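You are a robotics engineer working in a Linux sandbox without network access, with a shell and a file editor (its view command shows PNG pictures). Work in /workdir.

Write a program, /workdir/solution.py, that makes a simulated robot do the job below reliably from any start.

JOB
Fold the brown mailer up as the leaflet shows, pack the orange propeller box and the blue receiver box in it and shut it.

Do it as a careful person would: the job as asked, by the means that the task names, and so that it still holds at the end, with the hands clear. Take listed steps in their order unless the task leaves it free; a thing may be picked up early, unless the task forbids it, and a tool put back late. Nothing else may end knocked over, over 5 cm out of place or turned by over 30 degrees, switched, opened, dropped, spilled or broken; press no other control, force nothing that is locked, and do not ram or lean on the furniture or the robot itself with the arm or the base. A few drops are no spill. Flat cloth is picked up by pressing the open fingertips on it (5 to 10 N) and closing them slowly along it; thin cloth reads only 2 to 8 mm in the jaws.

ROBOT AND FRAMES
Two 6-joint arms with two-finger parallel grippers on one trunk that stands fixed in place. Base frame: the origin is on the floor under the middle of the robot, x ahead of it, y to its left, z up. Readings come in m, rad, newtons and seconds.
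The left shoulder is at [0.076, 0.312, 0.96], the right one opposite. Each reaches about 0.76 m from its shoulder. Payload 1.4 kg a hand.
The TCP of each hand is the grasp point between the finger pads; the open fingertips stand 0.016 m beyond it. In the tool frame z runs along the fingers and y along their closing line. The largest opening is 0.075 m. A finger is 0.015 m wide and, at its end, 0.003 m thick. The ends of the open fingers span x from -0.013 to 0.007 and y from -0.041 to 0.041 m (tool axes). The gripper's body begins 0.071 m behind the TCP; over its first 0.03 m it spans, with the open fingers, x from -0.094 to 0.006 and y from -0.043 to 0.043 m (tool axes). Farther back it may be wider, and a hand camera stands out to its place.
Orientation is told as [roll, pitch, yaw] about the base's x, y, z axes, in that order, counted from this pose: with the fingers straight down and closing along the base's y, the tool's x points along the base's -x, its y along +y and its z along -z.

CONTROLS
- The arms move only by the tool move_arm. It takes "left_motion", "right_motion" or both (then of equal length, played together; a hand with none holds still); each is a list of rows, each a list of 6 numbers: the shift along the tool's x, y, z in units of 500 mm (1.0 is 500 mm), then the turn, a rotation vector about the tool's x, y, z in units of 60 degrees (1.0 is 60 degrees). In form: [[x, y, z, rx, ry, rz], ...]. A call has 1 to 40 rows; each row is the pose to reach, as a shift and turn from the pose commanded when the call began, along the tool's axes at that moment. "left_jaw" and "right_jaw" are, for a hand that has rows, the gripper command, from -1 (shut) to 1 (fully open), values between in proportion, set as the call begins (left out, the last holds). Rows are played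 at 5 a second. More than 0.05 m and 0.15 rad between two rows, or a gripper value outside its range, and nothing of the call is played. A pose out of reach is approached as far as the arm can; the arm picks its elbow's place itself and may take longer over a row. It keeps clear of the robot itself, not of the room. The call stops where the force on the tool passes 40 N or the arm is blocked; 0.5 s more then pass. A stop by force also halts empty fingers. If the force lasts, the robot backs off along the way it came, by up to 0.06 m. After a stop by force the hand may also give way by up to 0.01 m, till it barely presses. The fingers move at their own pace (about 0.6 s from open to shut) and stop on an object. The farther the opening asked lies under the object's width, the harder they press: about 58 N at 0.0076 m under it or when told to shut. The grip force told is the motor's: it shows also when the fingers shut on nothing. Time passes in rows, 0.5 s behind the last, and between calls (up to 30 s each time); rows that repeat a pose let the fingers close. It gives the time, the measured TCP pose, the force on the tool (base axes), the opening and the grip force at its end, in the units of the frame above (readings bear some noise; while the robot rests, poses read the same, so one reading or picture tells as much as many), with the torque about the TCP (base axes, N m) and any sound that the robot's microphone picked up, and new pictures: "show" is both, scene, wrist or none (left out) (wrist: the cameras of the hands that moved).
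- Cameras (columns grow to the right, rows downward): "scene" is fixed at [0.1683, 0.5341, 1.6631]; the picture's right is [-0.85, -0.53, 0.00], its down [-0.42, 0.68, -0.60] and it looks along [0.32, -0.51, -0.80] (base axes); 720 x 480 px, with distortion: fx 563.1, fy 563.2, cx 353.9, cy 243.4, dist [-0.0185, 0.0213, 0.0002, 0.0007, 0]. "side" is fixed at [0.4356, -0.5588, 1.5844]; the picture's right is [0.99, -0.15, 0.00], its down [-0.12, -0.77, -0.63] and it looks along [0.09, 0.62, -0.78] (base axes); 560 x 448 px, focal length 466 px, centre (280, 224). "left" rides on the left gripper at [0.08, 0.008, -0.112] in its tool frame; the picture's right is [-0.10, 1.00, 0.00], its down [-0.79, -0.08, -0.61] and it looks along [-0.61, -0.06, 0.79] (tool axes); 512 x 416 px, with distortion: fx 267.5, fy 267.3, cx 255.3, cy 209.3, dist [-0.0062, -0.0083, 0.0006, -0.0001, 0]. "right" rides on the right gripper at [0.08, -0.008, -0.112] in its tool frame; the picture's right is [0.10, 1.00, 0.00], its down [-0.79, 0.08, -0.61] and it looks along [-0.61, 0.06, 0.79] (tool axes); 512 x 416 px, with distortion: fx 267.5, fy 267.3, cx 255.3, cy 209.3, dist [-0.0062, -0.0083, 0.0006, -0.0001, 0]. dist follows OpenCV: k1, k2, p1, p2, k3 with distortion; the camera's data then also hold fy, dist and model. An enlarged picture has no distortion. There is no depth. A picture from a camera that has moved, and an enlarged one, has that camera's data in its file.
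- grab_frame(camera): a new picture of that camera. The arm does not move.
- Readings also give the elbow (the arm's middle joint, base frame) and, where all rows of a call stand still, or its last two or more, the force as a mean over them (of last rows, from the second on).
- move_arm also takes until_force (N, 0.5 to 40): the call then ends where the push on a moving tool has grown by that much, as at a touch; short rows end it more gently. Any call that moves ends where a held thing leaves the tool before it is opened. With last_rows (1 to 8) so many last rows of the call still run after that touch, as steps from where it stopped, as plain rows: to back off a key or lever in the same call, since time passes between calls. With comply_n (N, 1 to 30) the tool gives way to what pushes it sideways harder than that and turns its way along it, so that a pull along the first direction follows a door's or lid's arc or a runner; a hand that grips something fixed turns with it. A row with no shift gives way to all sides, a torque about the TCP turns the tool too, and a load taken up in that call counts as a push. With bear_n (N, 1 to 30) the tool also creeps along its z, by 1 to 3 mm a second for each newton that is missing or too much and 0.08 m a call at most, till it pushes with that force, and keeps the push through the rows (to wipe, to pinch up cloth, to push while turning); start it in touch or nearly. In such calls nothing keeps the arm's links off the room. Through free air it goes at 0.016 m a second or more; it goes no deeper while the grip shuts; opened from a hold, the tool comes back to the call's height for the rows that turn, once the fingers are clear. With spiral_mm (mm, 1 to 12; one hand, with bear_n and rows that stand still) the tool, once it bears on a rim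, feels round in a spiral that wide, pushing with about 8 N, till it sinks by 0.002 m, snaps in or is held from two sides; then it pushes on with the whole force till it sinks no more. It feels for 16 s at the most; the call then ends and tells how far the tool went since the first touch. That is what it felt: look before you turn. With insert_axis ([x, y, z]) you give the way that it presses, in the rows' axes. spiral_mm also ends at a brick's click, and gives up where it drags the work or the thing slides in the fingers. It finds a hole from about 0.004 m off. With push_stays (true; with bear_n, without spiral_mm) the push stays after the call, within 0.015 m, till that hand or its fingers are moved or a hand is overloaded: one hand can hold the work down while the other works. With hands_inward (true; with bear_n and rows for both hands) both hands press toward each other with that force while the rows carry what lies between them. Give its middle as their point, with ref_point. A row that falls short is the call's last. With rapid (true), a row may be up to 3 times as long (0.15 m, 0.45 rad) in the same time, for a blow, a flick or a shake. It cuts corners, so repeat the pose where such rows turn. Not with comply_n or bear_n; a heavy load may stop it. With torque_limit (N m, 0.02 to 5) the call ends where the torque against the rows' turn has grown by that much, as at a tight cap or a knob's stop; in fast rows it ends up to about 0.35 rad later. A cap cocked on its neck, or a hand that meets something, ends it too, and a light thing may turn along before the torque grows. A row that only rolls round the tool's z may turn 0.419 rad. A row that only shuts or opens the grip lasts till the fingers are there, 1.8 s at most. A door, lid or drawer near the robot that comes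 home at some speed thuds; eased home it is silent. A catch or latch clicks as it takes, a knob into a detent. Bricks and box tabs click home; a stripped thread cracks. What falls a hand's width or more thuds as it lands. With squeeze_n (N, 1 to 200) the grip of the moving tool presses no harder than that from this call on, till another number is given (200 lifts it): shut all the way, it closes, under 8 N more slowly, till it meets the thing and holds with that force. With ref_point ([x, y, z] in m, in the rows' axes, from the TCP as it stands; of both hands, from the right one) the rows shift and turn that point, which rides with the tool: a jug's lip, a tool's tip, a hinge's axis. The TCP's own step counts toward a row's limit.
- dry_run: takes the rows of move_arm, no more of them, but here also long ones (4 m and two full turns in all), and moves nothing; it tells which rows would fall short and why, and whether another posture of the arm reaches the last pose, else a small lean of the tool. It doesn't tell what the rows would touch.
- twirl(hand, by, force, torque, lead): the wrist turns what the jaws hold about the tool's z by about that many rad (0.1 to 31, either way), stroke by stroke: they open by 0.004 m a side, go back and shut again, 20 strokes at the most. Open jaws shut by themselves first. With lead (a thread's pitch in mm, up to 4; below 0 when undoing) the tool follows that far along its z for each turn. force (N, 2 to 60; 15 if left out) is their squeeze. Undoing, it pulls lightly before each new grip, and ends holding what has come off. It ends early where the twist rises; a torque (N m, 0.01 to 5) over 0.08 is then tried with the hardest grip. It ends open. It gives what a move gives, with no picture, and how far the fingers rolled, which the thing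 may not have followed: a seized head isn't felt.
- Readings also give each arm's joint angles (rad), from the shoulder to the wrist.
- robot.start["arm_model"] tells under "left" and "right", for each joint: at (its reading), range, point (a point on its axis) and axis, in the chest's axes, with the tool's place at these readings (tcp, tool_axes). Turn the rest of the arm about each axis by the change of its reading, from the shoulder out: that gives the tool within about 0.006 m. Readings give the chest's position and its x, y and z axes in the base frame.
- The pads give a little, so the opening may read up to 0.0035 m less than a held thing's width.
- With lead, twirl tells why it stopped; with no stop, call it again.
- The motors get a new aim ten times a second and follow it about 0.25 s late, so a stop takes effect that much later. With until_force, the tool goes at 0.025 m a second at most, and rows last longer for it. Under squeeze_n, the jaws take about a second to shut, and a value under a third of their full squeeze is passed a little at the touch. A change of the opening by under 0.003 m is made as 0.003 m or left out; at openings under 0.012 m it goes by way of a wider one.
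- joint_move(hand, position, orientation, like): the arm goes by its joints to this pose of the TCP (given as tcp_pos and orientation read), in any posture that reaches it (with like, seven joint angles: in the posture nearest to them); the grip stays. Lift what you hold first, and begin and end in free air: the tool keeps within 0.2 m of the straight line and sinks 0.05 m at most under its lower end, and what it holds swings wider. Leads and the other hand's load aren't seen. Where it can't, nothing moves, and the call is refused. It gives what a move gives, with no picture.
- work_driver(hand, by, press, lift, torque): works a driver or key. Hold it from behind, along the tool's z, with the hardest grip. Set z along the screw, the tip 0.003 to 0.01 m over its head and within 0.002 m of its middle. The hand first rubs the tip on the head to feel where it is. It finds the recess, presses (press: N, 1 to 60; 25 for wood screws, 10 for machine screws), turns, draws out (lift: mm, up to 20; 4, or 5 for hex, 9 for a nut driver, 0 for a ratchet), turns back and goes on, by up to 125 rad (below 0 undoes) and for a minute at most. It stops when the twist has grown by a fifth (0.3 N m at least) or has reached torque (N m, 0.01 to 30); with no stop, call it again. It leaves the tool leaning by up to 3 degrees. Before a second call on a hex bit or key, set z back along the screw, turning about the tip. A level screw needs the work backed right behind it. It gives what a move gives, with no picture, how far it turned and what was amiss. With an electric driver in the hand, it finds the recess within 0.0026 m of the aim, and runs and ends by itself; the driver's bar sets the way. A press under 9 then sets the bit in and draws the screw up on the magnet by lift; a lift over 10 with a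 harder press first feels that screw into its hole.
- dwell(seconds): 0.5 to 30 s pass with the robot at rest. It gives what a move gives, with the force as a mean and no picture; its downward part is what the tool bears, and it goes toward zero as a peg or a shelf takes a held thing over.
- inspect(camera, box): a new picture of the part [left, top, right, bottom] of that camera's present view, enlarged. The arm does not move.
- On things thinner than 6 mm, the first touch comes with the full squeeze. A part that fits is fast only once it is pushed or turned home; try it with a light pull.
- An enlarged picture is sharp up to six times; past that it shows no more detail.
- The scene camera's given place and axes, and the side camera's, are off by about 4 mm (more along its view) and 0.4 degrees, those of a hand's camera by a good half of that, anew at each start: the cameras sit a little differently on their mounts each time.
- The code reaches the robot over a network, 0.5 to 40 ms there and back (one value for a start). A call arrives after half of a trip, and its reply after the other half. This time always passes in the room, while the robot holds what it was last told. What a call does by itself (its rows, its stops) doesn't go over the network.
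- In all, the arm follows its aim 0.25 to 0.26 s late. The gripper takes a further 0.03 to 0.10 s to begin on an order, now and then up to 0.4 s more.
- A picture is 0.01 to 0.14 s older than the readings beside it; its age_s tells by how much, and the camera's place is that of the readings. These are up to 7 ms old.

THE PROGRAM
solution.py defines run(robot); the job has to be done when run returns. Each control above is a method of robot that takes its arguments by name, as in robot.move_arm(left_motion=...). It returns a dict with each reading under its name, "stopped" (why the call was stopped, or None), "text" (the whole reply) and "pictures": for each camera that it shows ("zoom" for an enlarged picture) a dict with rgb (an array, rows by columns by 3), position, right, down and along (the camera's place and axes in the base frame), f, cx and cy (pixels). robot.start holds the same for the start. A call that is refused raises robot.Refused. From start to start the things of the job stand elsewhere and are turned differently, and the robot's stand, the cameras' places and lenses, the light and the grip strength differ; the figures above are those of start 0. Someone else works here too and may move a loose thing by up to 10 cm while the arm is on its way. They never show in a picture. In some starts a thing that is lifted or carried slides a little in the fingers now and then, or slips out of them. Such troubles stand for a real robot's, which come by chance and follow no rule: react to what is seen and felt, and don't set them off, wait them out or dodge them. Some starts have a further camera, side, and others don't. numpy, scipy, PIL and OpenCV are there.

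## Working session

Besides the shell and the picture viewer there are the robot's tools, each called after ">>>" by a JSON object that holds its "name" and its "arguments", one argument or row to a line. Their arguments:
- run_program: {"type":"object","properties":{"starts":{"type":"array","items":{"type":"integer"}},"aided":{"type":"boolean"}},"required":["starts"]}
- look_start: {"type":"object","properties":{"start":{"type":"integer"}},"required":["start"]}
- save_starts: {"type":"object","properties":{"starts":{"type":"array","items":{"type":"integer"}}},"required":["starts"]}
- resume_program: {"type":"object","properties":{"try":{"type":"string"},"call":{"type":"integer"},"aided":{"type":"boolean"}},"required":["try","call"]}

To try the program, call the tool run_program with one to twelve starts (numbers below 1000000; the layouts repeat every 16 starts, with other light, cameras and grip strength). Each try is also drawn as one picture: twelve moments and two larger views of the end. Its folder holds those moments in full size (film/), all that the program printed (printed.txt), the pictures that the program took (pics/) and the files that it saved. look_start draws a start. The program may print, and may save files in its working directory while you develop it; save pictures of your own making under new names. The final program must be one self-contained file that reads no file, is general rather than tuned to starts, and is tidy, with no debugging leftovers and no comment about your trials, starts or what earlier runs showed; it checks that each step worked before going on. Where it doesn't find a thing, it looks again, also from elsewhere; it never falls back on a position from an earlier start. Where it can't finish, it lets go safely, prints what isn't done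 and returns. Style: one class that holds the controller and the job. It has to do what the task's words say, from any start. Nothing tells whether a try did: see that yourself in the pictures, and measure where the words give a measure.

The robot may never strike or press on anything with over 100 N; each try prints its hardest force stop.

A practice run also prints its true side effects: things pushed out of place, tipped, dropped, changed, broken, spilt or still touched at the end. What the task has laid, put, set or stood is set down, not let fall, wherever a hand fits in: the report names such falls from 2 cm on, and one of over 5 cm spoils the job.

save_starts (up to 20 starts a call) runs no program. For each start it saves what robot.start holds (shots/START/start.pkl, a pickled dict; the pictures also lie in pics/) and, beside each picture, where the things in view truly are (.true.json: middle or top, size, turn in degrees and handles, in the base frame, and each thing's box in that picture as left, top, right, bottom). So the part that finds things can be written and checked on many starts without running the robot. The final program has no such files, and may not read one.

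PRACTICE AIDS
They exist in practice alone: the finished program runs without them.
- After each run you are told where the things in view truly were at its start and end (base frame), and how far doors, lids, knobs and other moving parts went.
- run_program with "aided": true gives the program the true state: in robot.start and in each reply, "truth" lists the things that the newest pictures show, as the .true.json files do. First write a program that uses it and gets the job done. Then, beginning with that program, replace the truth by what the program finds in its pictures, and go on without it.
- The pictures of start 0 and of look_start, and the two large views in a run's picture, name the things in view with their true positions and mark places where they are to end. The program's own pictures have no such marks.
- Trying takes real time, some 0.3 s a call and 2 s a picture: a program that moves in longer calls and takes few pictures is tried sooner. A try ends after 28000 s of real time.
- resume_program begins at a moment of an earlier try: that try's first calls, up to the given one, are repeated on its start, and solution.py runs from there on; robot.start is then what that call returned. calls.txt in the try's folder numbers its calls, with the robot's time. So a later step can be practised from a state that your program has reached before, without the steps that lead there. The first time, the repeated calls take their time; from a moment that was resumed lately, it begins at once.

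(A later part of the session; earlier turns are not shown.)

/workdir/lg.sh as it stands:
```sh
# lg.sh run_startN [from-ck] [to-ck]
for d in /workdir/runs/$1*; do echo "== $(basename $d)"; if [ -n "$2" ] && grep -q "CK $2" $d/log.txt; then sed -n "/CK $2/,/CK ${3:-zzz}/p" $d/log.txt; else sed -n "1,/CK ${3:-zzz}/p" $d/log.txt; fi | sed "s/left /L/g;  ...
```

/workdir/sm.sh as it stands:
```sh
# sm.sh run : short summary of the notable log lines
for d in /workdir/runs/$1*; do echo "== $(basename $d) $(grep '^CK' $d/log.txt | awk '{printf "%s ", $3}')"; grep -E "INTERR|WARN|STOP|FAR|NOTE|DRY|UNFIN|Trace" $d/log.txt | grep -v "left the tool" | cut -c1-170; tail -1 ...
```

>>> {"name": "run_program", "arguments": {
  "starts": [51,59,35,62,52,56,60,55],
  "aided": true
}}

```text
start 51: the program ran to its end; ended at 1483 s after 919 calls; force stops 0; side effects: none; picture: runs/090_start51/film.png
truly, at the start (base frame, m): brown mailer middle [0.299, 0.006, 0.741], turned -110.0 degrees; orange propeller box middle [0.519, 0.227, 0.748], turned 118.0 degrees; brown mailer inside top [0.302, 0.005, 0.742], turned -110.0 degrees; blue receiver box middle [0.32, -0.282, 0.748], turned 29.0 degrees; brown mailer right back ear middle [0.336, -0.12, 0.741], turned to 0.0 degrees (shut 90.0, open 0.0); brown mailer right outer wall middle [0.26, -0.102, 0.741], turned to -0.0 degrees (shut 90.0, open 0.0); brown mailer right wall top middle [0.25, -0.131, 0.741], turned to -0.0 degrees (shut 90.0, open 0.0); brown mailer right inner wall middle [0.24, -0.159, 0.741], turned to -0.0 degrees (shut 90.0, open 0.0); brown mailer right lid wing middle [0.415, -0.14, 0.741], turned to 0.0 degrees (shut 90.0, open 0.0); brown mailer back wall middle [0.374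, -0.021, 0.741], turned to -0.0 degrees (shut 90.0, open 0.0); brown mailer right front ear middle [0.19, -0.067, 0.741], turned to -0.0 degrees (shut 90.0, open 0.0); scrap tray middle [0.369, 0.495, 0.755], turned -90.0 degrees; brown mailer lid middle [0.447, -0.047, 0.741], turned to -0.0 degrees (shut 90.0, open 0.0); brown mailer front wall middle [0.224, 0.033, 0.741], turned to 0.0 degrees (shut 90.0, open 0.0); brown mailer tuck flap middle [0.518, -0.073, 0.741], turned to -0.0 degrees (shut 90.0, open 0.0); brown mailer left back ear middle [0.408, 0.079, 0.741], turned to 0.0 degrees (shut 90.0, open 0.0)
truly, at the end (base frame, m): brown mailer middle [0.376, -0.047, 0.741], turned -103.0 degrees; orange propeller box middle [0.402, -0.052, 0.75], turned 75.0 degrees; brown mailer inside top [0.379, -0.048, 0.742], turned -103.0 degrees; blue receiver box middle [0.356, -0.044, 0.75], turned 77.0 degrees; yellow flight battery middle [0.309, -0.415, 0.75], turned -78.0 degrees; orange propeller middle [0.389, -0.415, 0.768], turned -95.0 degrees; quadcopter motor middle [0.234, -0.42, 0.754], turned 30.0 degrees; blue propeller middle [0.444, -0.415, 0.768], turned -92.0 degrees; quadcopter motor middle [0.234, -0.485, 0.754], turned -50.0 degrees; brown mailer right wall top middle [0.357, -0.129, 0.798], turned to 89.5 degrees (shut 90.0, open 0.0); long peg board middle [0.444, -0.415, 0.755], turned -90.0 degrees; white aerial middle [0.499, -0.415, 0.79], turned -90.0 degrees; scrap tray middle [0.369, 0.495, 0.755], turned -90.0 degrees; brown mailer right outer wall middle [0.357, -0.131, 0.77], turned to 89.5 degrees (shut 90.0, open 0.0); brown mailer right lid wing middle [0.359, -0.123, 0.775], turned to 89.0 degrees (shut 90.0, open 0.0);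 brown mailer right inner wall middle [0.358, -0.126, 0.77], turned to 89.8 degrees (shut 90.0, open 0.0)
truly, parts that move: brown mailer right back ear turns from 90 (shut) to 0 (open) degrees: 0 at the start, -21.6 to 140.5 on the way, 89.5 at the end; brown mailer right outer wall turns from 90 (shut) to 0 (open) degrees: -0 at the start, -0.2 to 91.3 on the way, 89.5 at the end; brown mailer right wall top turns from 90 (shut) to 0 (open) degrees: -0 at the start, -0.7 to 103.4 on the way, 89.5 at the end; brown mailer right inner wall turns from 90 (shut) to 0 (open) degrees: -0 at the start, -0.3 to 104.6 on the way, 89.8 at the end; brown mailer right lid wing turns from 90 (shut) to 0 (open) degrees: 0 at the start, 0 to 142.4 on the way, 89 at the end; brown mailer back wall turns from 90 (shut) to 0 (open) degrees: -0 at the start, -0.8 to 149.8 on the way, 90.9 at the end; brown mailer right front ear turns from 90 (shut) to 0 (open) degrees: -0 at the start, -13.8 to 150.9 on the way, 89.4 at the end; brown mailer lid turns from 90 (shut) to 0 (open) degrees: -0 at the start, -60.8 to 91.5 on the way, 91.5 at the end
OK

start 59: the program ran to its end; ended at 1353 s after 800 calls; force stops 0; side effects: none; picture: runs/090_start59/film.png
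truly, at the start (base frame, m): brown mailer middle [0.299, -0.056, 0.741], turned -106.0 degrees; orange propeller box middle [0.447, 0.141, 0.748], turned 97.0 degrees; brown mailer inside top [0.303, -0.057, 0.742], turned -106.0 degrees; blue receiver box middle [0.309, -0.406, 0.748], turned 24.0 degrees; scrap tray middle [0.369, 0.395, 0.755], turned -90.0 degrees; arm middle [0.306, 0.605, 0.763], turned -140.0 degrees; gold thumb nut middle [0.359, 0.596, 0.768], turned -90.0 degrees; brown mailer right back ear middle [0.346, -0.179, 0.741], turned to 0.0 degrees (shut 90.0, open 0.0); brown mailer right wall top middle [0.26, -0.196, 0.741], turned to -0.0 degrees (shut 90.0, open 0.0); brown mailer right inner wall middle [0.252, -0.225, 0.741], turned to -0.0 degrees (shut 90.0, open 0.0); brown mailer right outer wall middle [0.269, -0.166, 0.741], turned to -0.0 degrees (shut 90.0, open 0.0); brown mailer right lid wing middle [0.426, -0.194, 0.741], turned to 0.0 degrees (shut 90.0, open 0.0); arm middle [0.412, 0.605, 0.763], turned -40.0 degrees; brown mailer right front ear middle [0.196, -0.137, 0.741], turned to -0.0 degrees (shut 90.0, open 0.0); brown mailer back wall middle [0.376, -0.077, 0.741], turned to -0.0 degrees (shut 90.0, open 0.0); top deck middle [0.359, 0.65, 0.766], turned -90.0 degrees
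truly, at the end (base frame, m): brown mailer middle [0.416, -0.067, 0.741], turned -92.0 degrees; orange propeller box middle [0.445, -0.071, 0.75], turned 88.0 degrees; blue receiver box middle [0.403, -0.066, 0.75], turned 88.0 degrees; scrap tray middle [0.369, 0.395, 0.755], turned -90.0 degrees; brown mailer right wall top middle [0.413, -0.151, 0.798], turned to 90.7 degrees (shut 90.0, open 0.0); yellow flight battery middle [0.309, -0.515, 0.75], turned -78.0 degrees; orange propeller middle [0.389, -0.515, 0.768], turned -95.0 degrees; brown mailer right outer wall middle [0.413, -0.153, 0.77], turned to 89.5 degrees (shut 90.0, open 0.0); brown mailer right lid wing middle [0.413, -0.145, 0.775], turned to 89.0 degrees (shut 90.0, open 0.0); brown mailer right inner wall middle [0.414, -0.148, 0.77], turned to 88.6 degrees (shut 90.0, open 0.0); quadcopter motor middle [0.234, -0.52, 0.754], turned 30.0 degrees; blue propeller middle [0.444, -0.515, 0.768], turned -92.0 degrees; long peg board middle [0.444, -0.515, 0.755], turned -90.0 degrees; white aerial middle [0.499, -0.515, 0.79], turned -90.0 degrees; arm middle [0.306, 0.605, 0.763], turned -140.0 degrees; brown mailer front wall middle [0.365, -0.065, 0.769], turned to 89.3 degrees (shut 90.0, open 0.0)
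truly, parts that move: brown mailer right back ear turns from 90 (shut) to 0 (open) degrees: 0 at the start, -20.7 to 140 on the way, 89.4 at the end; brown mailer right wall top turns from 90 (shut) to 0 (open) degrees: -0 at the start, -0 to 103.6 on the way, 90.7 at the end; brown mailer right inner wall turns from 90 (shut) to 0 (open) degrees: -0 at the start, -0.5 to 106.6 on the way, 88.6 at the end; brown mailer right outer wall turns from 90 (shut) to 0 (open) degrees: -0 at the start, -0.2 to 91.4 on the way, 89.5 at the end; brown mailer right lid wing turns from 90 (shut) to 0 (open) degrees: 0 at the start, 0 to 143.5 on the way, 89 at the end; brown mailer right front ear turns from 90 (shut) to 0 (open) degrees: -0 at the start, -18.5 to 151.5 on the way, 89.4 at the end; brown mailer back wall turns from 90 (shut) to 0 (open) degrees: -0 at the start, -0.3 to 149.5 on the way, 91.1 at the end; brown mailer left inner wall turns from 90 (shut) to 0 (open) degrees: -0 at the start, -0.6 to 105.7 on the way, 83.8 at the end
OK

start 35: the program ran to its end; ended at 1666 s after 987 calls; force stops 0; side effects: none; picture: runs/090_start35/film.png
truly, at the start (base frame, m): brown mailer middle [0.299, 0.006, 0.741], turned -110.0 degrees; orange propeller box middle [0.519, 0.227, 0.748], turned 118.0 degrees; brown mailer inside top [0.302, 0.005, 0.742], turned -110.0 degrees; blue receiver box middle [0.32, -0.282, 0.748], turned 29.0 degrees; brown mailer right back ear middle [0.336, -0.12, 0.741], turned to 0.0 degrees (shut 90.0, open 0.0); brown mailer right lid wing middle [0.415, -0.14, 0.741], turned to 0.0 degrees (shut 90.0, open 0.0); brown mailer right outer wall middle [0.26, -0.102, 0.741], turned to -0.0 degrees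 (shut 90.0, open 0.0); brown mailer right wall top middle [0.25, -0.131, 0.741], turned to -0.0 degrees (shut 90.0, open 0.0); brown mailer right inner wall middle [0.24, -0.159, 0.741], turned to -0.0 degrees (shut 90.0, open 0.0); brown mailer back wall middle [0.374, -0.021, 0.741], turned to -0.0 degrees (shut 90.0, open 0.0); brown mailer lid middle [0.447, -0.047, 0.741], turned to -0.0 degrees (shut 90.0, open 0.0); scrap tray middle [0.369, 0.495, 0.755], turned -90.0 degrees; brown mailer tuck flap middle [0.518, -0.073, 0.741], turned to -0.0 degrees (shut 90.0, open 0.0); brown mailer right front ear middle [0.19, -0.067, 0.741], turned to -0.0 degrees (shut 90.0, open 0.0); brown mailer front wall middle [0.224, 0.033, 0.741], turned to 0.0 degrees (shut 90.0, open 0.0); brown mailer left lid wing middle [0.482, 0.045, 0.741], turned to 0.0 degrees (shut 90.0, open 0.0)
truly, at the end (base frame, m): brown mailer middle [0.411, -0.024, 0.741], turned -94.0 degrees; orange propeller box middle [0.44, -0.027, 0.75], turned 86.0 degrees; brown mailer inside top [0.415, -0.025, 0.742], turned -94.0 degrees; blue receiver box middle [0.398, -0.021, 0.75], turned 85.0 degrees; yellow flight battery middle [0.309, -0.415, 0.75], turned -78.0 degrees; orange propeller middle [0.389, -0.415, 0.768], turned -95.0 degrees; quadcopter motor middle [0.234, -0.42, 0.754], turned 30.0 degrees; blue propeller middle [0.444, -0.415, 0.768], turned -92.0 degrees; quadcopter motor middle [0.234, -0.485, 0.754], turned -50.0 degrees; long peg board middle [0.444, -0.415, 0.755], turned -90.0 degrees; scrap tray middle [0.369, 0.495, 0.755], turned -90.0 degrees; white aerial middle [0.499, -0.415, 0.79], turned -90.0 degrees; brown mailer right wall top middle [0.405, -0.108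, 0.798], turned to 88.4 degrees (shut 90.0, open 0.0); brown mailer right front ear middle [0.376, -0.106, 0.768], turned to 89.4 degrees (shut 90.0, open 0.0); brown mailer right outer wall middle [0.405, -0.11, 0.77], turned to 89.5 degrees (shut 90.0, open 0.0); brown mailer right inner wall middle [0.405, -0.105, 0.77], turned to 90.8 degrees (shut 90.0, open 0.0)
truly, parts that move: brown mailer right back ear turns from 90 (shut) to 0 (open) degrees: 0 at the start, -21.5 to 147.2 on the way, 89.4 at the end; brown mailer right lid wing turns from 90 (shut) to 0 (open) degrees: 0 at the start, 0 to 147.5 on the way, 89 at the end; brown mailer right outer wall turns from 90 (shut) to 0 (open) degrees: -0 at the start, -0.2 to 91.7 on the way, 89.5 at the end; brown mailer right wall top turns from 90 (shut) to 0 (open) degrees: -0 at the start, -0.4 to 103.5 on the way, 88.4 at the end; brown mailer right inner wall turns from 90 (shut) to 0 (open) degrees: -0 at the start, -0.6 to 107.8 on the way, 90.8 at the end; brown mailer back wall turns from 90 (shut) to 0 (open) degrees: -0 at the start, -0.5 to 149.8 on the way, 91.2 at the end; brown mailer lid turns from 90 (shut) to 0 (open) degrees: -0 at the start, -60.2 to 91.1 on the way, 91.1 at the end; brown mailer tuck flap turns from 90 (shut) to 0 (open) degrees: -0 at the start, -3.2 to 122.2 on the way, 88.4 at the end
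OK

start 62: the program ran to its end; ended at 1400 s after 837 calls; force stops 0; side effects: none; picture: runs/090_start62/film.png
truly, at the start (base frame, m): brown mailer middle [0.47, -0.167, 0.741], turned -105.0 degrees; orange propeller box middle [0.652, 0.103, 0.748], turned 27.0 degrees; brown mailer inside top [0.474, -0.168, 0.742], turned -105.0 degrees; blue receiver box middle [0.472, -0.34, 0.75], turned 26.0 degrees; arm middle [0.456, 0.555, 0.763], turned -140.0 degrees; quadcopter motor middle [0.384, -0.57, 0.754], turned 30.0 degrees; quadcopter motor middle [0.384, -0.635, 0.754], turned -50.0 degrees; gold thumb nut middle [0.509, 0.546, 0.768], turned -90.0 degrees; scrap tray middle [0.519, 0.345, 0.755], turned -90.0 degrees; top deck middle [0.509, 0.6, 0.766], turned -90.0 degrees; yellow flight battery middle [0.459, -0.565, 0.75], turned -78.0 degrees; carbon bottom plate middle [0.509, 0.6, 0.754], turned -90.0 degrees; arm middle [0.562, 0.555, 0.763], turned -40.0 degrees; arm middle [0.456, 0.645, 0.763], turned 140.0 degrees; gold thumb nut middle [0.509, 0.654, 0.768], turned -90.0 degrees; orange propeller middle [0.539, -0.565, 0.768], turned -95.0 degrees
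truly, at the end (base frame, m): brown mailer middle [0.404, -0.072, 0.741], turned -94.0 degrees; orange propeller box middle [0.434, -0.076, 0.75], turned -94.0 degrees; brown mailer inside top [0.408, -0.072, 0.742], turned -94.0 degrees; blue receiver box middle [0.392, -0.069, 0.75], turned 86.0 degrees; brown mailer right wall top middle [0.398, -0.155, 0.798], turned to 89.3 degrees (shut 90.0, open 0.0); brown mailer right outer wall middle [0.398, -0.158, 0.77], turned to 89.5 degrees (shut 90.0, open 0.0); brown mailer right lid wing middle [0.398, -0.149, 0.775], turned to 89.0 degrees (shut 90.0, open 0.0); brown mailer right inner wall middle [0.398, -0.152, 0.77], turned to 90.0 degrees (shut 90.0, open 0.0); scrap tray middle [0.519, 0.346, 0.755], turned -90.0 degrees; arm middle [0.456, 0.555, 0.763], turned -140.0 degrees; quadcopter motor middle [0.384, -0.57, 0.754], turned 30.0 degrees; brown mailer lid middle [0.404, -0.072, 0.796], turned to 91.3 degrees (shut 90.0, open 0.0); brown mailer front wall middle [0.352, -0.068, 0.769], turned to 89.3 degrees (shut 90.0, open 0.0); brown mailer tuck flap middle [0.354, -0.068, 0.768], turned to 88.3 degrees (shut 90.0, open 0.0); yellow flight battery middle [0.459, -0.565, 0.75], turned -78.0 degrees; brown mailer back wall middle [0.454, -0.075, 0.77], turned to 91.1 degrees (shut 90.0, open 0.0)
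truly, parts that move: brown mailer right front ear turns from 90 (shut) to 0 (open) degrees: -0 at the start, -15.4 to 147 on the way, 89.4 at the end; brown mailer right inner wall turns from 90 (shut) to 0 (open) degrees: -0 at the start, -0.1 to 108.9 on the way, 90 at the end; brown mailer right wall top turns from 90 (shut) to 0 (open) degrees: 0 at the start, 0 to 103.6 on the way, 89.3 at the end; brown mailer right outer wall turns from 90 (shut) to 0 (open) degrees: -0 at the start, -0.2 to 91.8 on the way, 89.5 at the end; brown mailer front wall turns from 90 (shut) to 0 (open) degrees: -0 at the start, -0.1 to 145.4 on the way, 89.3 at the end; brown mailer right back ear turns from 90 (shut) to 0 (open) degrees: 0.5 at the start, -21.2 to 142.6 on the way, 89.4 at the end; brown mailer back wall turns from 90 (shut) to 0 (open) degrees: 0 at the start, -0.4 to 149.7 on the way, 91.1 at the end; brown mailer left inner wall turns from 90 (shut) to 0 (open) degrees: 0 at the start, -0.4 to 109 on the way, 84.4 at the end
OK

start 52: the program ran to its end; ended at 1375 s after 825 calls; force stops 0; side effects: none; picture: runs/090_start52/film.png
truly, at the start (base frame, m): brown mailer middle [0.464, -0.021, 0.741], turned -173.0 degrees; orange propeller box middle [0.525, 0.203, 0.748], turned 83.0 degrees; brown mailer inside top [0.465, -0.025, 0.742], turned -173.0 degrees; blue receiver box middle [0.522, -0.341, 0.748], turned 143.0 degrees; arm middle [0.406, 0.605, 0.763], turned -140.0 degrees; gold thumb nut middle [0.459, 0.596, 0.768], turned -90.0 degrees; quadcopter motor middle [0.334, -0.52, 0.754], turned 30.0 degrees; top deck middle [0.459, 0.65, 0.766], turned -90.0 degrees; scrap tray middle [0.469, 0.395, 0.755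], turned -90.0 degrees; quadcopter motor middle [0.334, -0.585, 0.754], turned -50.0 degrees; carbon bottom plate middle [0.459, 0.65, 0.754], turned -90.0 degrees; yellow flight battery middle [0.409, -0.515, 0.75], turned -78.0 degrees; arm middle [0.512, 0.605, 0.763], turned -40.0 degrees; arm middle [0.406, 0.695, 0.763], turned 140.0 degrees; gold thumb nut middle [0.459, 0.704, 0.768], turned -90.0 degrees; orange propeller middle [0.489, -0.515, 0.768], turned -95.0 degrees
truly, at the end (base frame, m): brown mailer middle [0.405, -0.035, 0.741], turned -91.0 degrees; orange propeller box middle [0.435, -0.037, 0.75], turned -91.0 degrees; blue receiver box middle [0.393, -0.034, 0.75], turned -91.0 degrees; scrap tray middle [0.469, 0.395, 0.755], turned -90.0 degrees; quadcopter motor middle [0.334, -0.52, 0.754], turned 30.0 degrees; brown mailer right wall top middle [0.404, -0.118, 0.798], turned to 88.1 degrees (shut 90.0, open 0.0); yellow flight battery middle [0.409, -0.515, 0.75], turned -78.0 degrees; brown mailer right outer wall middle [0.404, -0.121, 0.77], turned to 89.5 degrees (shut 90.0, open 0.0); brown mailer right lid wing middle [0.404, -0.112, 0.775], turned to 89.0 degrees (shut 90.0, open 0.0); brown mailer right inner wall middle [0.404, -0.115, 0.77], turned to 91.2 degrees (shut 90.0, open 0.0); orange propeller middle [0.489, -0.515, 0.768], turned -95.0 degrees; quadcopter motor middle [0.334, -0.585, 0.754], turned -50.0 degrees; arm middle [0.406, 0.605, 0.763], turned -140.0 degrees; brown mailer left wall top middle [0.406, 0.049, 0.798], turned to 94.6 degrees (shut 90.0, open 0.0); brown mailer left front ear middle [0.377, 0.049, 0.768], turned to 89.4 degrees (shut 90.0, open 0.0); brown mailer left outer wall middle [0.406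, 0.051, 0.77], turned to 89.5 degrees (shut 90.0, open 0.0)
truly, parts that move: brown mailer right lid wing turns from 90 (shut) to 0 (open) degrees: 0 at the start, 0 to 147.4 on the way, 89 at the end; brown mailer tuck flap turns from 90 (shut) to 0 (open) degrees: -0 at the start, -0 to 126.3 on the way, 88.3 at the end; brown mailer right back ear turns from 90 (shut) to 0 (open) degrees: 0 at the start, -17.4 to 145.4 on the way, 89.4 at the end; brown mailer lid turns from 90 (shut) to 0 (open) degrees: -0 at the start, -59.3 to 91.2 on the way, 91.2 at the end; brown mailer right inner wall turns from 90 (shut) to 0 (open) degrees: -0 at the start, -0.1 to 107.1 on the way, 91.2 at the end; brown mailer front wall turns from 90 (shut) to 0 (open) degrees: 0 at the start, 0 to 145.7 on the way, 89.3 at the end; brown mailer left front ear turns from 90 (shut) to 0 (open) degrees: -0 at the start, -17.6 to 146.5 on the way, 89.4 at the end; brown mailer left outer wall turns from 90 (shut) to 0 (open) degrees: -0 at the start, -0.2 to 93.1 on the way, 89.5 at the end
OK

start 56: the program ran to its end; ended at 1448 s after 854 calls; force stops 0; side effects: none; picture: runs/090_start56/film.png
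truly, at the start (base frame, m): brown mailer middle [0.391, -0.023, 0.741], turned -159.0 degrees; orange propeller box middle [0.323, 0.196, 0.748], turned 96.0 degrees; brown mailer inside top [0.393, -0.027, 0.742], turned -159.0 degrees; blue receiver box middle [0.336, -0.42, 0.748], turned 20.0 degrees; brown mailer right front ear middle [0.265, 0.012, 0.741], turned to -0.0 degrees (shut 90.0, open 0.0); brown mailer front wall middle [0.363, 0.051, 0.741], turned to 0.0 degrees (shut 90.0, open 0.0); brown mailer right outer wall middle [0.285, -0.064, 0.741], turned to -0.0 degrees (shut 90.0, open 0.0); brown mailer right wall top middle [0.256, -0.075, 0.741], turned to -0.0 degrees (shut 90.0, open 0.0); brown mailer right inner wall middle [0.228, -0.086, 0.741], turned to -0.0 degrees (shut 90.0, open 0.0); brown mailer right back ear middle [0.321, -0.133, 0.741], turned to 0.0 degrees (shut 90.0, open 0.0); brown mailer right lid wing middle [0.356, -0.207, 0.741], turned to 0.0 degrees (shut 90.0, open 0.0); brown mailer left front ear middle [0.462, 0.088, 0.741], turned to -0.0 degrees (shut 90.0, open 0.0); brown mailer back wall middle [0.42, -0.097, 0.741], turned to -0.0 degrees (shut 90.0, open 0.0); brown mailer lid middle [0.448, -0.17, 0.741], turned to -0.0 degrees (shut 90.0, open 0.0); brown mailer left outer wall middle [0.498, 0.018, 0.741], turned to -0.0 degrees (shut 90.0, open 0.0); brown mailer tuck flap middle [0.475, -0.24, 0.741], turned to -0.0 degrees (shut 90.0, open 0.0)
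truly, at the end (base frame, m): brown mailer middle [0.41, -0.067, 0.741], turned -91.0 degrees; blue receiver box middle [0.392, -0.065, 0.75], turned 82.0 degrees; scrap tray middle [0.419, 0.345, 0.755], turned -90.0 degrees; brown mailer right wall top middle [0.408, -0.151, 0.798], turned to 88.2 degrees (shut 90.0, open 0.0); brown mailer right front ear middle [0.379, -0.15, 0.768], turned to 89.4 degrees (shut 90.0, open 0.0); brown mailer right outer wall middle [0.408, -0.153, 0.77], turned to 89.5 degrees (shut 90.0, open 0.0); brown mailer right lid wing middle [0.408, -0.145, 0.775], turned to 89.0 degrees (shut 90.0, open 0.0); brown mailer right inner wall middle [0.408, -0.148, 0.77], turned to 91.0 degrees (shut 90.0, open 0.0); gold thumb nut middle [0.409, 0.546, 0.768], turned -90.0 degrees; quadcopter motor middle [0.284, -0.57, 0.754], turned 30.0 degrees; yellow flight battery middle [0.359, -0.565, 0.75], turned -78.0 degrees; brown mailer front wall middle [0.359, -0.066, 0.769], turned to 89.3 degrees (shut 90.0, open 0.0); brown mailer tuck flap middle [0.361, -0.066, 0.768], turned to 88.3 degrees (shut 90.0, open 0.0); brown mailer lid middle [0.41, -0.067, 0.796], turned to 91.3 degrees (shut 90.0, open 0.0); orange propeller middle [0.439, -0.565, 0.768], turned -95.0 degrees; arm middle [0.462, 0.556, 0.763], turned -40.0 degrees
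truly, parts that move: brown mailer right front ear turns from 90 (shut) to 0 (open) degrees: -0 at the start, -16.1 to 150 on the way, 89.4 at the end; brown mailer front wall turns from 90 (shut) to 0 (open) degrees: 0 at the start, 0 to 145.3 on the way, 89.3 at the end; brown mailer right outer wall turns from 90 (shut) to 0 (open) degrees: -0 at the start, -0.2 to 92.1 on the way, 89.5 at the end; brown mailer right wall top turns from 90 (shut) to 0 (open) degrees: -0 at the start, -1 to 103.7 on the way, 88.2 at the end; brown mailer right inner wall turns from 90 (shut) to 0 (open) degrees: -0 at the start, -0.5 to 107.5 on the way, 91 at the end; brown mailer right back ear turns from 90 (shut) to 0 (open) degrees: 0 at the start, -22.9 to 143 on the way, 89.4 at the end; brown mailer right lid wing turns from 90 (shut) to 0 (open) degrees: 0 at the start, 0 to 142.4 on the way, 89 at the end; brown mailer left front ear turns from 90 (shut) to 0 (open) degrees: -0 at the start, -16.1 to 149.1 on the way, 89.4 at the end
OK

start 60: the program ran to its end; ended at 1304 s after 789 calls; force stops 1, the hardest at 40 N; side effects: none; picture: runs/090_start60/film.png
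truly, at the start (base frame, m): brown mailer middle [0.35, 0.031, 0.741], turned -78.0 degrees; orange propeller box middle [0.374, 0.308, 0.748], turned 120.0 degrees; brown mailer inside top [0.353, 0.031, 0.742], turned -78.0 degrees; blue receiver box middle [0.541, -0.143, 0.748], turned -100.0 degrees; orange propeller middle [0.439, -0.415, 0.768], turned -95.0 degrees; yellow flight battery middle [0.359, -0.415, 0.75], turned -78.0 degrees; quadcopter motor middle [0.284, -0.485, 0.754], turned -50.0 degrees; quadcopter motor middle [0.284, -0.42, 0.754], turned 30.0 degrees; arm middle [0.356, 0.705, 0.763], turned -140.0 degrees; blue propeller middle [0.494, -0.415, 0.768], turned -92.0 degrees; scrap tray middle [0.419, 0.495, 0.755], turned -90.0 degrees; white aerial middle [0.549, -0.415, 0.79], turned -90.0 degrees; gold thumb nut middle [0.409, 0.696, 0.768], turned -90.0 degrees; long peg board middle [0.494, -0.415, 0.755], turned -90.0 degrees; quadcopter frame middle [0.419, -0.656, 0.76], turned -90.0 degrees; top deck middle [0.409, 0.75, 0.766], turned -90.0 degrees
truly, at the end (base frame, m): brown mailer middle [0.405, -0.023, 0.741], turned -94.0 degrees; orange propeller box middle [0.434, -0.022, 0.75], turned 87.0 degrees; brown mailer inside top [0.408, -0.024, 0.742], turned -94.0 degrees; blue receiver box middle [0.392, -0.022, 0.75], turned -94.0 degrees; quadcopter motor middle [0.284, -0.42, 0.754], turned 30.0 degrees; yellow flight battery middle [0.359, -0.415, 0.75], turned -78.0 degrees; orange propeller middle [0.439, -0.415, 0.768], turned -95.0 degrees; quadcopter motor middle [0.284, -0.485, 0.754], turned -50.0 degrees; blue propeller middle [0.494, -0.415, 0.768], turned -92.0 degrees; scrap tray middle [0.419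, 0.495, 0.755], turned -90.0 degrees; brown mailer right wall top middle [0.399, -0.107, 0.798], turned to 90.0 degrees (shut 90.0, open 0.0); long peg board middle [0.494, -0.415, 0.755], turned -90.0 degrees; brown mailer right front ear middle [0.37, -0.105, 0.768], turned to 89.4 degrees (shut 90.0, open 0.0); brown mailer right outer wall middle [0.399, -0.109, 0.77], turned to 89.5 degrees (shut 90.0, open 0.0); white aerial middle [0.549, -0.415, 0.79], turned -90.0 degrees; brown mailer right lid wing middle [0.399, -0.101, 0.775], turned to 89.0 degrees (shut 90.0, open 0.0)
truly, parts that move: brown mailer left inner wall turns from 90 (shut) to 0 (open) degrees: -0 at the start, -0 to 107.3 on the way, 84.4 at the end; brown mailer left wall top turns from 90 (shut) to 0 (open) degrees: -0 at the start, -1.2 to 98 on the way, 94.8 at the end; brown mailer left outer wall turns from 90 (shut) to 0 (open) degrees: -0 at the start, -0.2 to 92.3 on the way, 89.6 at the end; brown mailer right inner wall turns from 90 (shut) to 0 (open) degrees: -0 at the start, -0 to 108.1 on the way, 89.3 at the end; brown mailer left back ear turns from 90 (shut) to 0 (open) degrees: 0 at the start, -20.2 to 142.7 on the way, 89.5 at the end; brown mailer left lid wing turns from 90 (shut) to 0 (open) degrees: 0 at the start, 0 to 149 on the way, 89 at the end; brown mailer back wall turns from 90 (shut) to 0 (open) degrees: -0 at the start, -0.1 to 149.4 on the way, 91.2 at the end; brown mailer left front ear turns from 90 (shut) to 0 (open) degrees: -0 at the start, -25.5 to 146.1 on the way, 89.4 at the end
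OK

start 55: the program ran to its end; ended at 1269 s after 761 calls; force stops 0; side effects: none; picture: runs/090_start55/film.png
truly, at the start (base frame, m): brown mailer middle [0.337, 0.014, 0.741], turned 175.0 degrees; orange propeller box middle [0.365, 0.201, 0.748], turned -11.0 degrees; brown mailer inside top [0.337, 0.01, 0.742], turned 175.0 degrees; blue receiver box middle [0.405, -0.324, 0.748], turned 57.0 degrees; brown mailer front wall middle [0.344, 0.093, 0.741], turned to 0.0 degrees (shut 90.0, open 0.0); brown mailer left front ear middle [0.449, 0.082, 0.741], turned to -0.0 degrees (shut 90.0, open 0.0); brown mailer right front ear middle [0.239, 0.101, 0.741], turned to -0.0 degrees (shut 90.0, open 0.0); brown mailer lid middle [0.323, -0.143, 0.741], turned to -0.0 degrees (shut 90.0, open 0.0); brown mailer right lid wing middle [0.224, -0.136, 0.741], turned to 0.0 degrees (shut 90.0, open 0.0); brown mailer back wall middle [0.33, -0.065, 0.741], turned to -0.0 degrees (shut 90.0, open 0.0); brown mailer tuck flap middle [0.316, -0.218, 0.741], turned to -0.0 degrees (shut 90.0, open 0.0); brown mailer left outer wall middle [0.451, 0.004, 0.741], turned to -0.0 degrees (shut 90.0, open 0.0); brown mailer right outer wall middle [0.223, 0.024, 0.741], turned to -0.0 degrees (shut 90.0, open 0.0); brown mailer right back ear middle [0.225, -0.054, 0.741], turned to 0.0 degrees (shut 90.0, open 0.0); brown mailer left lid wing middle [0.421, -0.153, 0.741], turned to 0.0 degrees (shut 90.0, open 0.0); brown mailer left wall top middle [0.482, 0.001, 0.741], turned to -0.0 degrees (shut 90.0, open 0.0)
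truly, at the end (base frame, m): brown mailer middle [0.415, -0.03, 0.741], turned -93.0 degrees; orange propeller box middle [0.445, -0.031, 0.75], turned -93.0 degrees; blue receiver box middle [0.403, -0.027, 0.75], turned 87.0 degrees; yellow flight battery middle [0.309, -0.465, 0.75], turned -78.0 degrees; scrap tray middle [0.369, 0.445, 0.755], turned -90.0 degrees; orange propeller middle [0.389, -0.465, 0.768], turned -95.0 degrees; quadcopter motor middle [0.234, -0.47, 0.754], turned 30.0 degrees; blue propeller middle [0.444, -0.465, 0.768], turned -92.0 degrees; long peg board middle [0.444, -0.465, 0.755], turned -90.0 degrees; white aerial middle [0.499, -0.465, 0.79], turned -90.0 degrees; brown mailer right wall top middle [0.41, -0.114, 0.798], turned to 87.0 degrees (shut 90.0, open 0.0); quadcopter motor middle [0.234, -0.535, 0.754], turned -50.0 degrees; brown mailer right outer wall middle [0.41, -0.116, 0.77], turned to 89.5 degrees (shut 90.0, open 0.0); brown mailer right inner wall middle [0.41, -0.111, 0.77], turned to 92.2 degrees (shut 90.0, open 0.0); brown mailer right lid wing middle [0.41, -0.108, 0.775], turned to 89.0 degrees (shut 90.0, open 0.0); brown mailer left wall top middle [0.42, 0.053, 0.798], turned to 88.2 degrees (shut 90.0, open 0.0)
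truly, parts that move: brown mailer front wall turns from 90 (shut) to 0 (open) degrees: 0 at the start, -0.1 to 146.3 on the way, 89.3 at the end; brown mailer left front ear turns from 90 (shut) to 0 (open) degrees: -0 at the start, -19.5 to 147.1 on the way, 89.4 at the end; brown mailer right front ear turns from 90 (shut) to 0 (open) degrees: -0 at the start, -19.5 to 148.5 on the way, 89.4 at the end; brown mailer lid turns from 90 (shut) to 0 (open) degrees: -0 at the start, -60.9 to 91.3 on the way, 91.3 at the end; brown mailer right lid wing turns from 90 (shut) to 0 (open) degrees: 0 at the start, 0 to 145.7 on the way, 89 at the end; brown mailer back wall turns from 90 (shut) to 0 (open) degrees: -0 at the start, -0.8 to 150.6 on the way, 91.1 at the end; brown mailer tuck flap turns from 90 (shut) to 0 (open) degrees: -0 at the start, -0 to 119.9 on the way, 88.3 at the end; brown mailer left outer wall turns from 90 (shut) to 0 (open) degrees: -0 at the start, -0.2 to 92.1 on the way, 89.5 at the end
OK
```

```bash
cd /workdir; sh sm.sh 090; grep -h -E " box (orange|blue)|^[0-9]+ (at|gripped) " runs/090*/log.txt | grep -B1 " at " | grep box | awk '{print $3,$5}' | grep -v "^orange l\|^blue [lr]" | head -0; for d in runs/090*; do grep -B1 -E "^[0-9]+ at " $d/log.txt | grep -E "^[0-9]+ box" | cut -d' ' -f3- | tr '\n' ';'; echo; done
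```

```text
== 090_start35 52 91 261 354 566 643 730 793 869 900 986 
WARN 172 ['right'] {'gap': 999.0, 'shelf': 1.91, 'slack': 0.56}
WARN 173 ['right'] {'gap': 999.0, 'shelf': 1.91, 'slack': 0.8}
WARN 174 ['right'] {'gap': 999.0, 'shelf': 1.91, 'slack': 0.8}
WARN 175 ['right'] {'gap': 999.0, 'shelf': 1.91, 'slack': 0.8}
WARN 176 ['right'] {'gap': 999.0, 'shelf': 1.91, 'slack': 0.8}
WARN 177 ['right'] {'gap': 999.0, 'shelf': 1.91, 'slack': 0.8}
WARN 178 ['right'] {'gap': 999.0, 'shelf': 1.91, 'slack': 0.8}
WARN 179 ['right'] {'gap': 999.0, 'shelf': 2.28, 'slack': 0.83}
WARN 193 ['right'] {'gap': 999.0, 'shelf': 0.27, 'slack': 0.6}
WARN 194 ['right'] {'gap': 999.0, 'shelf': 0.27, 'slack': 0.77}
WARN 195 ['right'] {'gap': 999.0, 'shelf': 0.27, 'slack': 0.77}
WARN 196 ['right'] {'gap': 999.0, 'shelf': 0.27, 'slack': 0.77}
WARN 197 ['right'] {'gap': 999.0, 'shelf': 0.27, 'slack': 0.77}
WARN 198 ['right'] {'gap': 999.0, 'shelf': 0.27, 'slack': 0.77}
WARN 199 ['right'] {'gap': 999.0, 'shelf': 0.62, 'slack': 0.8}
WARN 200 ['right'] {'gap': 999.0, 'shelf': 1.52, 'slack': 0.87}
WARN 201 ['right'] {'gap': 999.0, 'shelf': 2.08, 'slack': 0.92}
WARN 202 ['right'] {'gap': 999.0, 'shelf': 2.65, 'slack': 0.97}
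WARN 207 ['right'] {'gap': 999.0, 'shelf': 2.48, 'slack': 0.85}
WARN 208 ['right'] {'gap': 999.0, 'shelf': 2.48, 'slack': 0.72}
WARN 213 ['right'] {'gap': 999.0, 'shelf': 0.62, 'slack': 0.61}
WARN 214 ['right'] {'gap': 999.0, 'shelf': 0.62, 'slack': 0.78}
WARN 215 ['right'] {'gap': 999.0, 'shelf': 0.62, 'slack': 0.78}
WARN 216 ['right'] {'gap': 999.0, 'shelf': 0.62, 'slack': 0.77}
WARN 217 ['right'] {'gap': 999.0, 'shelf': 0.62, 'slack': 0.77}
WARN 218 ['right'] {'gap': 999.0, 'shelf': 0.62, 'slack': 0.77}
WARN 219 ['right'] {'gap': 999.0, 'shelf': 0.62, 'slack': 0.77}
WARN 220 ['right'] {'gap': 999.0, 'shelf': 1.02, 'slack': 0.8}
WARN 221 ['right'] {'gap': 999.0, 'shelf': 1.96, 'slack': 0.88}
WARN 222 ['right'] {'gap': 999.0, 'shelf': 2.51, 'slack': 0.93}
WARN 228 ['right'] {'gap': 999.0, 'shelf': 2.12, 'slack': 0.85}
WARN 229 ['right'] {'gap': 999.0, 'shelf': 2.12, 'slack': 0.71}
 Ltop: 95  Linner: 84 {'blue': ('-2,-12,2', 179), 'orange': ('0,29,2', 179)}
== 090_start51 53 92 173 244 375 423 512 602 680 712 918 
887 INTERRUPTED the mailer is not to be seen ['shut:1555', 'swing_lid:1367', 'sight_lid:1348', 'look:743']
{'blue': ('1,-12,2', 180), 'orange': ('-1,31,2', 179)}
== 090_start52 54 111 186 282 411 482 581 643 717 747 824 
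FAR 152 left [-1.7 17.8 11.6] [0. 4. 9.]
FAR 209 right [ -1.9 -20.9  10.1] [ 1. -4.  9.]
 Ltop: 95  Linner: 85 {'blue': ('-1,-12,2', 0), 'orange': ('2,30,2', 0)}
== 090_start55 53 92 179 243 377 423 510 568 643 674 760 
FAR 121 left [-0.3 18.7 11.4] [0. 3. 9.]
{'blue': ('-3,-11,2', 180), 'orange': ('-2,31,2', 0)}
== 090_start56 54 74 197 290 457 499 595 675 748 777 853 
FAR 142 left [-2.1 21.9 11.8] [-0.  5.  9.]
 Ltop: 94  Linner: 85 {'blue': ('-3,-21,2', 174), 'orange': ('6,22,2', 171)}
== 090_start59 54 101 182 270 422 464 562 620 692 722 799 
 Ltop: 96  Linner: 84 {'blue': ('-1,-13,2', 180), 'orange': ('3,29,2', 180)}
== 090_start60 52 99 185 258 390 437 525 587 672 703 788 
STOP 126 stopped in row 1 (right hand): the force on the tool passed its limit at 40 N (the readings are from after the stop); the commanded pose is now the me
 Ltop: 95  Linner: 84 {'blue': ('0,-12,2', 0), 'orange': ('-3,31,2', 180)}
== 090_start62 55 122 235 303 438 482 584 647 724 755 836 
FAR 69 left [ 17.1 -32.9 -40.5] [1. 0. 0.]
 Ltop: 95  Linner: 84 {'blue': ('-2,-12,2', 180), 'orange': ('2,30,2', 0)}
orange 119.61 0.32 [ 3.4 -0.2] -1;orange 128.23 0.32 [4.7 3.5] 0;blue 103.55 0.41 [7.8 1.4] 0;
orange 77.10 0.35 [ 7.1 -3.2] 0;orange 95.36 0.30 [9.3 1. ] 0;blue 103.71 0.35 [ 7.7 -2.3] 0;
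orange 104.31 0.32 [2.2 0.9] 0;blue 90.58 0.30 [ 1.6 -1.1] -1;orange 120.38 0.31 [2.8 0.6] 0;blue 98.87 0.35 [ 2.4 -1.4] 0;
orange 119.02 0.33 [-3.5  5.6] 1;orange 122.02 0.32 [-3.2  5.8] 0;blue 111.53 0.38 [-3.4  2.7] 1;
orange 132.46 0.39 [-2.2 -2.1] 0;blue 107.72 0.31 [-3.7 -7.5] 0;blue 113.67 0.31 [-2.7 -4.5] 0;
orange 97.69 0.32 [-2.5 -1.7] 0;orange 98.99 0.25 [-1.5 -2.7] -1;blue 97.79 0.39 [ 0.3 -5.3] 1;
orange 125.07 0.32 [-0.5 -1.3] 0;orange 104.03 0.35 [0.1 1.3] 0;blue 100.58 0.40 [-0.9 -3.6] 1;
orange 109.05 0.18 [0.1 2.9] 1;blue 96.03 0.37 [2.3 0.7] 0;orange 101.59 0.25 [0.1 2. ] 0;blue 107.47 0.31 [-0.3  0.3] 0;
```

```bash
cd /workdir; sh lg.sh 090_start35 clear_way fold_ears | grep -v WARN; sh lg.sh 090_start51 fold_tuck shut; sh lg.sh 090_start60 clear_way raise_front; grep -c SOUND runs/090*/log.txt
```

```text
== 090_start35
CK clear_way 91 t 151.0
101 look eici 0.09 [12.  14.6] 69 
109 look eici 0.61 [-2.7  2.8] 1 
139 look eici 0.63 [1.1 5.2] 1 
149 look eici 0.65 [3.1 4.4] 1 
159 look eici 0.67 [4.5 2.7] 1 
171 look eici 0.68 [4.7 2.2] 1 
186 loosened r -24,-70,10 e 1,5,7 F 0,2,16 w 40 | 5 | -4,-17,0,0
192 look ici 0.69 [4.6 2. ] 0 
206 loosened r -26,-77,13 e -1,-3,9 F 0,1,20 w 54 | 25 | -5,-2,0,0
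212 look ici 0.69 [4.9 2.1] 0 
227 loosened r -26,-76,13 e -1,-3,8 F 0,1,19 w 54 | 28 | -5,-2,0,0
233 look ici 0.69 [4.9 2.1] 0 
245 look ici 0.66 [4.7 2.2] 0 
250 front on r -23,-4,32 e -2,-8,-2 F 1,-6,6 w 24 | 148,-20 | -5,-3,0,0
261 look eici 0.64 [4.5 2.7] 0 
CK raise_front 261 t 458.4
265 look eci 0.68 [4.6 2.5] 0 
281 loosened l 1,235,13 e 1,8,9 F -1,-2,18 w 49 | 6 | -5,13,0,0
287 look eci 0.69 [4.9 2.1] 1 
301 loosened l 2,233,12 e 2,6,9 F -3,-1,20 w 50 | 28 | -5,0,-1,0
307 look eci 0.69 [5.2 2. ] 1 
320 moved 2,9,0 [raise_back, fold_back, hold]
320 look eci 0.67 [5.1 2.7] 0 
340 96 99 l -1,61,129 e -1,10,-3 F 1,3,0 w 1 | 102,-27,-3 | -4,2,0,0
345 back on l 0,-2,106 e 0,0,6 F 0,1,10 w 1 | 147,-57,-3 | -5,-8,0,0
354 look eici 0.61 [5.2 2.7] 0 
CK raise_back 354 t 605.3
366 look eici 0.57 [0.8 5.1] 1 
393 loosened l -174,-14,13 e -5,1,8 F 1,-2,19 w 56 | 14 | 1,-3,0,0
414 loosened l -174,-13,13 e -4,2,8 F 1,-4,22 w 56 | 18 | 1,-4,-1,0
435 loosened l -173,-11,14 e -3,4,9 F 2,-4,22 w 56 | 3 | -11,-5,-2,0
456 loosened l -172,-11,12 e -2,4,8 F 2,-3,19 w 50 | 4 | -10,-4,-2,0
477 loosened r 174,-15,12 e 5,0,9 F 0,-2,19 w 55 | 15 | 3,-4,0,0
500 loosened r 172,-16,14 e 4,-1,12 F -1,-4,22 w 56 | 23 | 3,-4,0,0
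524 ear off | 71,83 | 2,-2,-1,0
533 ear off | 81,85 | 2,-3,-1,0
553 ear off | 70,87 | 4,-2,-1,0
562 ear off | 82,89 | 3,-3,-1,0
CK fold_ears 566 t 1012.9
== 090_start51
CK fold_tuck 712 t 1217.5
{blue: (1,-12,2, 180), orange: (-1,31,2, 179)}
733 look ici 0.52 [1.6 7.6] -1 
736 bow r 1,-1,117 e 1,-4,2 F 1,-3,1 w 60 | 28,98 | -1,-7,1,0
738 along 37
743 wedged r 5,4,112 e 0,0,1 F 1,-3,2 w 40 | 28,124 | 4,-7,1,0
750 swung r 0,-2,93 e -1,5,3 F 0,0,1 w 41 | 34,135 | -1,-9,1,0
754 swung r 0,-8,61 e -1,4,8 F 2,-2,6 w 41 | 66,136 | 0,-8,1,0
757 look eci 0.39 [0.1 7.1] -1 {tuck: -13}
759 73 r 0,-7,71 e 0,9,6 F 0,1,1 w 47 | 53,131 | 0,-7,1,0
761 78 r -2,-17,69 e -2,7,4 F -1,0,1 w 57 | 60,123 | -1,-14,1,0
763 84 r -2,-22,69 e -2,7,4 F 1,-1,4 w 65 | 67,108 | -1,-14,1,0
765 88 r -1,-24,67 e -1,6,3 F 1,-1,4 w 65 | 74,105 | -1,-14,1,0
767 laid r 2,-30,102 e 2,0,-2 F -1,0,0 w 65 | 44,90 | -1,-18,1,0
772 moved 24,-16,-6 [work_through, shut, watch]
780 look eici 0.42 [-0.8  7.2] 0 
801 bow r 1,-7,104 e 1,-2,0 F 1,-1,0 w 60 | 37,101 | 1,-7,0,0
803 along 37
808 wedged r 3,-4,102 e 0,2,-1 F 1,0,-1 w 40 | 38,127 | 5,-8,0,0
815 swung r -1,-10,95 e 0,1,0 F -1,1,2 w 40 | 47,127 | 1,-7,0,0
820 swung r 0,-19,70 e 0,0,1 F -1,0,1 w 40 | 70,127 | 1,-7,0,0
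822 look ei 0.45 [-0.9  6.8] 0 {tuck: -5}
824 73 r 1,-22,66 e 1,-1,-1 F -1,0,0 w 46 | 71,113 | 2,-5,0,0
826 78 r -1,-25,68 e -1,4,1 F 1,0,1 w 56 | 71,104 | 2,-5,0,0
828 84 r -1,-30,67 e -1,5,2 F 2,0,2 w 64 | 77,101 | 2,-5,0,0
830 88 r -1,-31,65 e -1,4,1 F 2,0,2 w 64 | 82,97 | 2,-6,0,0
832 laid r 0,-35,102 e 0,1,-2 F 0,0,-2 w 64 | 48,81 | 1,-11,-3,0
862 bow r 0,-12,97 e 0,-2,1 F 1,-2,1 w 60 | 48,96 | 1,-7,0,0
864 look ei 0.39 [-3.1  7.1] -1 {Lwing: -6}
864 along 28
869 wedged r 2,-12,101 e 0,3,3 F 0,0,10 w 40 | 45,114 | 3,-7,1,0
874 look eci 0.47 [-1.4  6.9] 0 {Lwing: -6}
876 swung r -1,-13,99 e -1,3,4 F 1,0,9 w 40 | 47,114 | 1,-7,0,0
881 swung r -1,-13,72 e -1,11,7 F 0,0,8 w 36 | 82,114 | 1,-5,0,12
883 look ei 0.18 [-7.   5.9] 0 
887 look ei 0.19 [-7.6  6.2] 0 
887 INTERRUPTED the mailer is not to be seen [shut:1555, swing_lid:1367, sight_lid:1348, look:743]
896 look eici 0.43 [-1.   7.4] 0 {Lwing: 19}
901 look eici 0.41 [0.5 7.9] 0 {Lwing: 20}
910 pressed r 0,-32,56 e 0,-2,4 F 1,-1,14 w 0 | 92,88 | -1,-8,0,0
913 off r 0,-32,90 e 0,-1,-2 F -1,-1,-1 w 0 | 92,88 | -1,-7,0,0
918 look eici 0.52 [-1.1  6.5] 0 {Lwing: 19}
CK shut 918 t 1476.2
== 090_start60
CK clear_way 99 t 170.5
STOP 126 stopped in row 1 (Rhand): the force on the tool passed its limit at 40 N (the readings are from after the stop); the commanded pose is now th
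127 loosened r -26,-74,3 e 0,0,0 F 1,1,7 w 69 | 0 | 1,0,0,0
150 loosened r -27,-75,14 e -2,-2,9 F 0,4,24 w 63 | 31 | 2,0,0,0
174 front on r -23,-7,29 e -2,-11,-5 F -1,-8,7 w 24 | 147,-19 | 1,1,0,0
CK raise_front 185 t 311.9
runs/090_start35/log.txt:2
runs/090_start51/log.txt:2
runs/090_start52/log.txt:2
runs/090_start55/log.txt:2
runs/090_start56/log.txt:2
runs/090_start59/log.txt:2
runs/090_start60/log.txt:2
runs/090_start62/log.txt:2
```

```bash
cd /workdir; for d in runs/08[6-9]* runs/090*; do echo -n "$(basename $d | sed 's/_start/ /') "; sed -n '/CK fold_tuck/,$p' $d/log.txt | grep -E "^[0-9]+ (bow|wedged|swung|73|88|laid|off|along)" | awk '{if($2=="along") printf "a%s ",$3; else {split($0,a,"|"); gsub(/ /,"",a[2]); printf "%s:%s ",substr($2,1,2),a[2]}}'; echo; done
```

```text
086 16 
086 18 
086 20 bo:32,92 a33 we:35,116 sw:48,125 sw:69,124 73:69,115 88:82,96 la:82,96 of:91,88 
086 21 bo:28,97 a40 we:28,116 sw:44,123 sw:70,123 73:67,113 88:80,98 la:80,98 of:91,88 
086 26 bo:36,93 a28 we:36,115 sw:48,114 sw:71,111 73:73,103 88:86,93 la:86,93 of:92,88 
086 28 bo:30,98 a39 we:29,118 sw:49,120 sw:71,120 73:70,111 88:85,94 la:85,94 of:91,88 
086 29 
086 30 bo:31,93 a34 we:32,116 sw:48,117 sw:71,117 73:71,105 88:83,96 la:83,96 of:91,88 
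087 16 
088 16 bo:28,98 a38 we:28,119 sw:48,119 sw:70,119 73:66,110 88:81,98 la:81,98 of:92,88 
088 18 bo:29,97 a38 we:29,119 sw:48,127 sw:69,128 73:68,118 88:82,97 la:82,97 of:91,88 
088 23 bo:37,94 a29 we:34,126 sw:47,129 sw:70,130 73:70,117 88:84,95 la:84,95 of:91,88 
088 24 bo:28,95 a40 we:28,116 sw:41,126 sw:71,126 73:66,118 88:80,99 la:80,98 of:91,88 
088 25 bo:33,93 a30 we:32,127 sw:48,132 sw:70,133 73:69,124 88:83,96 la:81,98 of:91,88 
088 27 bo:32,92 a35 we:32,122 
088 29 bo:30,95 a38 we:30,113 sw:49,117 sw:70,115 73:69,105 88:82,97 la:82,97 of:91,88 
088 31 bo:31,91 a35 we:33,116 sw:48,118 sw:70,118 73:70,108 88:82,97 la:82,97 of:92,88 
089 36 bo:29,101 a40 we:28,119 sw:47,119 sw:70,119 73:69,110 88:85,94 la:85,94 of:91,88 
089 37 bo:34,93 a32 we:36,122 sw:48,124 sw:70,123 73:72,110 88:84,95 la:84,95 of:91,88 
089 38 bo:33,89 a32 we:36,121 sw:49,121 sw:69,120 73:71,106 88:83,96 la:83,96 of:91,88 
089 43 bo:35,95 a31 we:36,126 sw:48,126 sw:71,125 73:75,114 88:87,92 la:87,92 of:91,88 
089 46 bo:29,95 a36 we:30,120 sw:48,121 sw:71,121 73:68,109 88:81,97 la:81,97 of:91,88 
089 49 bo:36,91 a31 we:36,126 sw:49,127 sw:71,127 73:74,115 88:86,93 la:86,93 of:91,88 
089 51 
089 58 bo:28,94 a36 we:28,123 sw:28,135 sw:66,137 73:62,132 88:77,100 la:43,85 bo:46,92 a27 we:49,114 sw:53,114 sw:72,114 73:73,102 88:83,96 la:83,96 of:91,88 
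090 35 bo:33,93 a34 we:34,120 sw:46,122 sw:69,121 73:70,109 88:83,96 la:83,96 of:91,88 
090 51 bo:28,98 a37 we:28,124 sw:34,135 sw:66,136 73:53,131 88:74,105 la:44,90 bo:37,101 a37 we:38,127 sw:47,127 sw:70,127 73:71,113 88:82,97 la:48,81 bo:48,96 a28 we:45,114 sw:47,114 sw:82,114 of:92,88 
090 52 bo:34,94 a31 we:36,125 sw:47,126 sw:71,126 73:72,113 88:85,94 la:85,94 of:91,88 
090 55 bo:33,92 a35 we:36,118 sw:47,120 sw:70,117 73:70,106 88:83,96 la:83,96 of:91,88 
090 56 bo:28,98 a39 we:29,115 sw:48,118 sw:70,117 73:69,108 88:83,96 la:83,96 of:91,88 
090 59 bo:30,94 a40 we:30,114 sw:48,117 sw:71,117 73:70,108 88:82,96 la:82,96 of:91,88 
090 60 bo:33,94 a33 we:35,122 sw:46,122 sw:70,123 73:72,111 88:84,95 la:84,95 of:91,88 
090 62 bo:30,97 a37 we:30,122 sw:48,122 sw:70,122 73:68,114 88:81,97 la:81,97 of:91,88 
```

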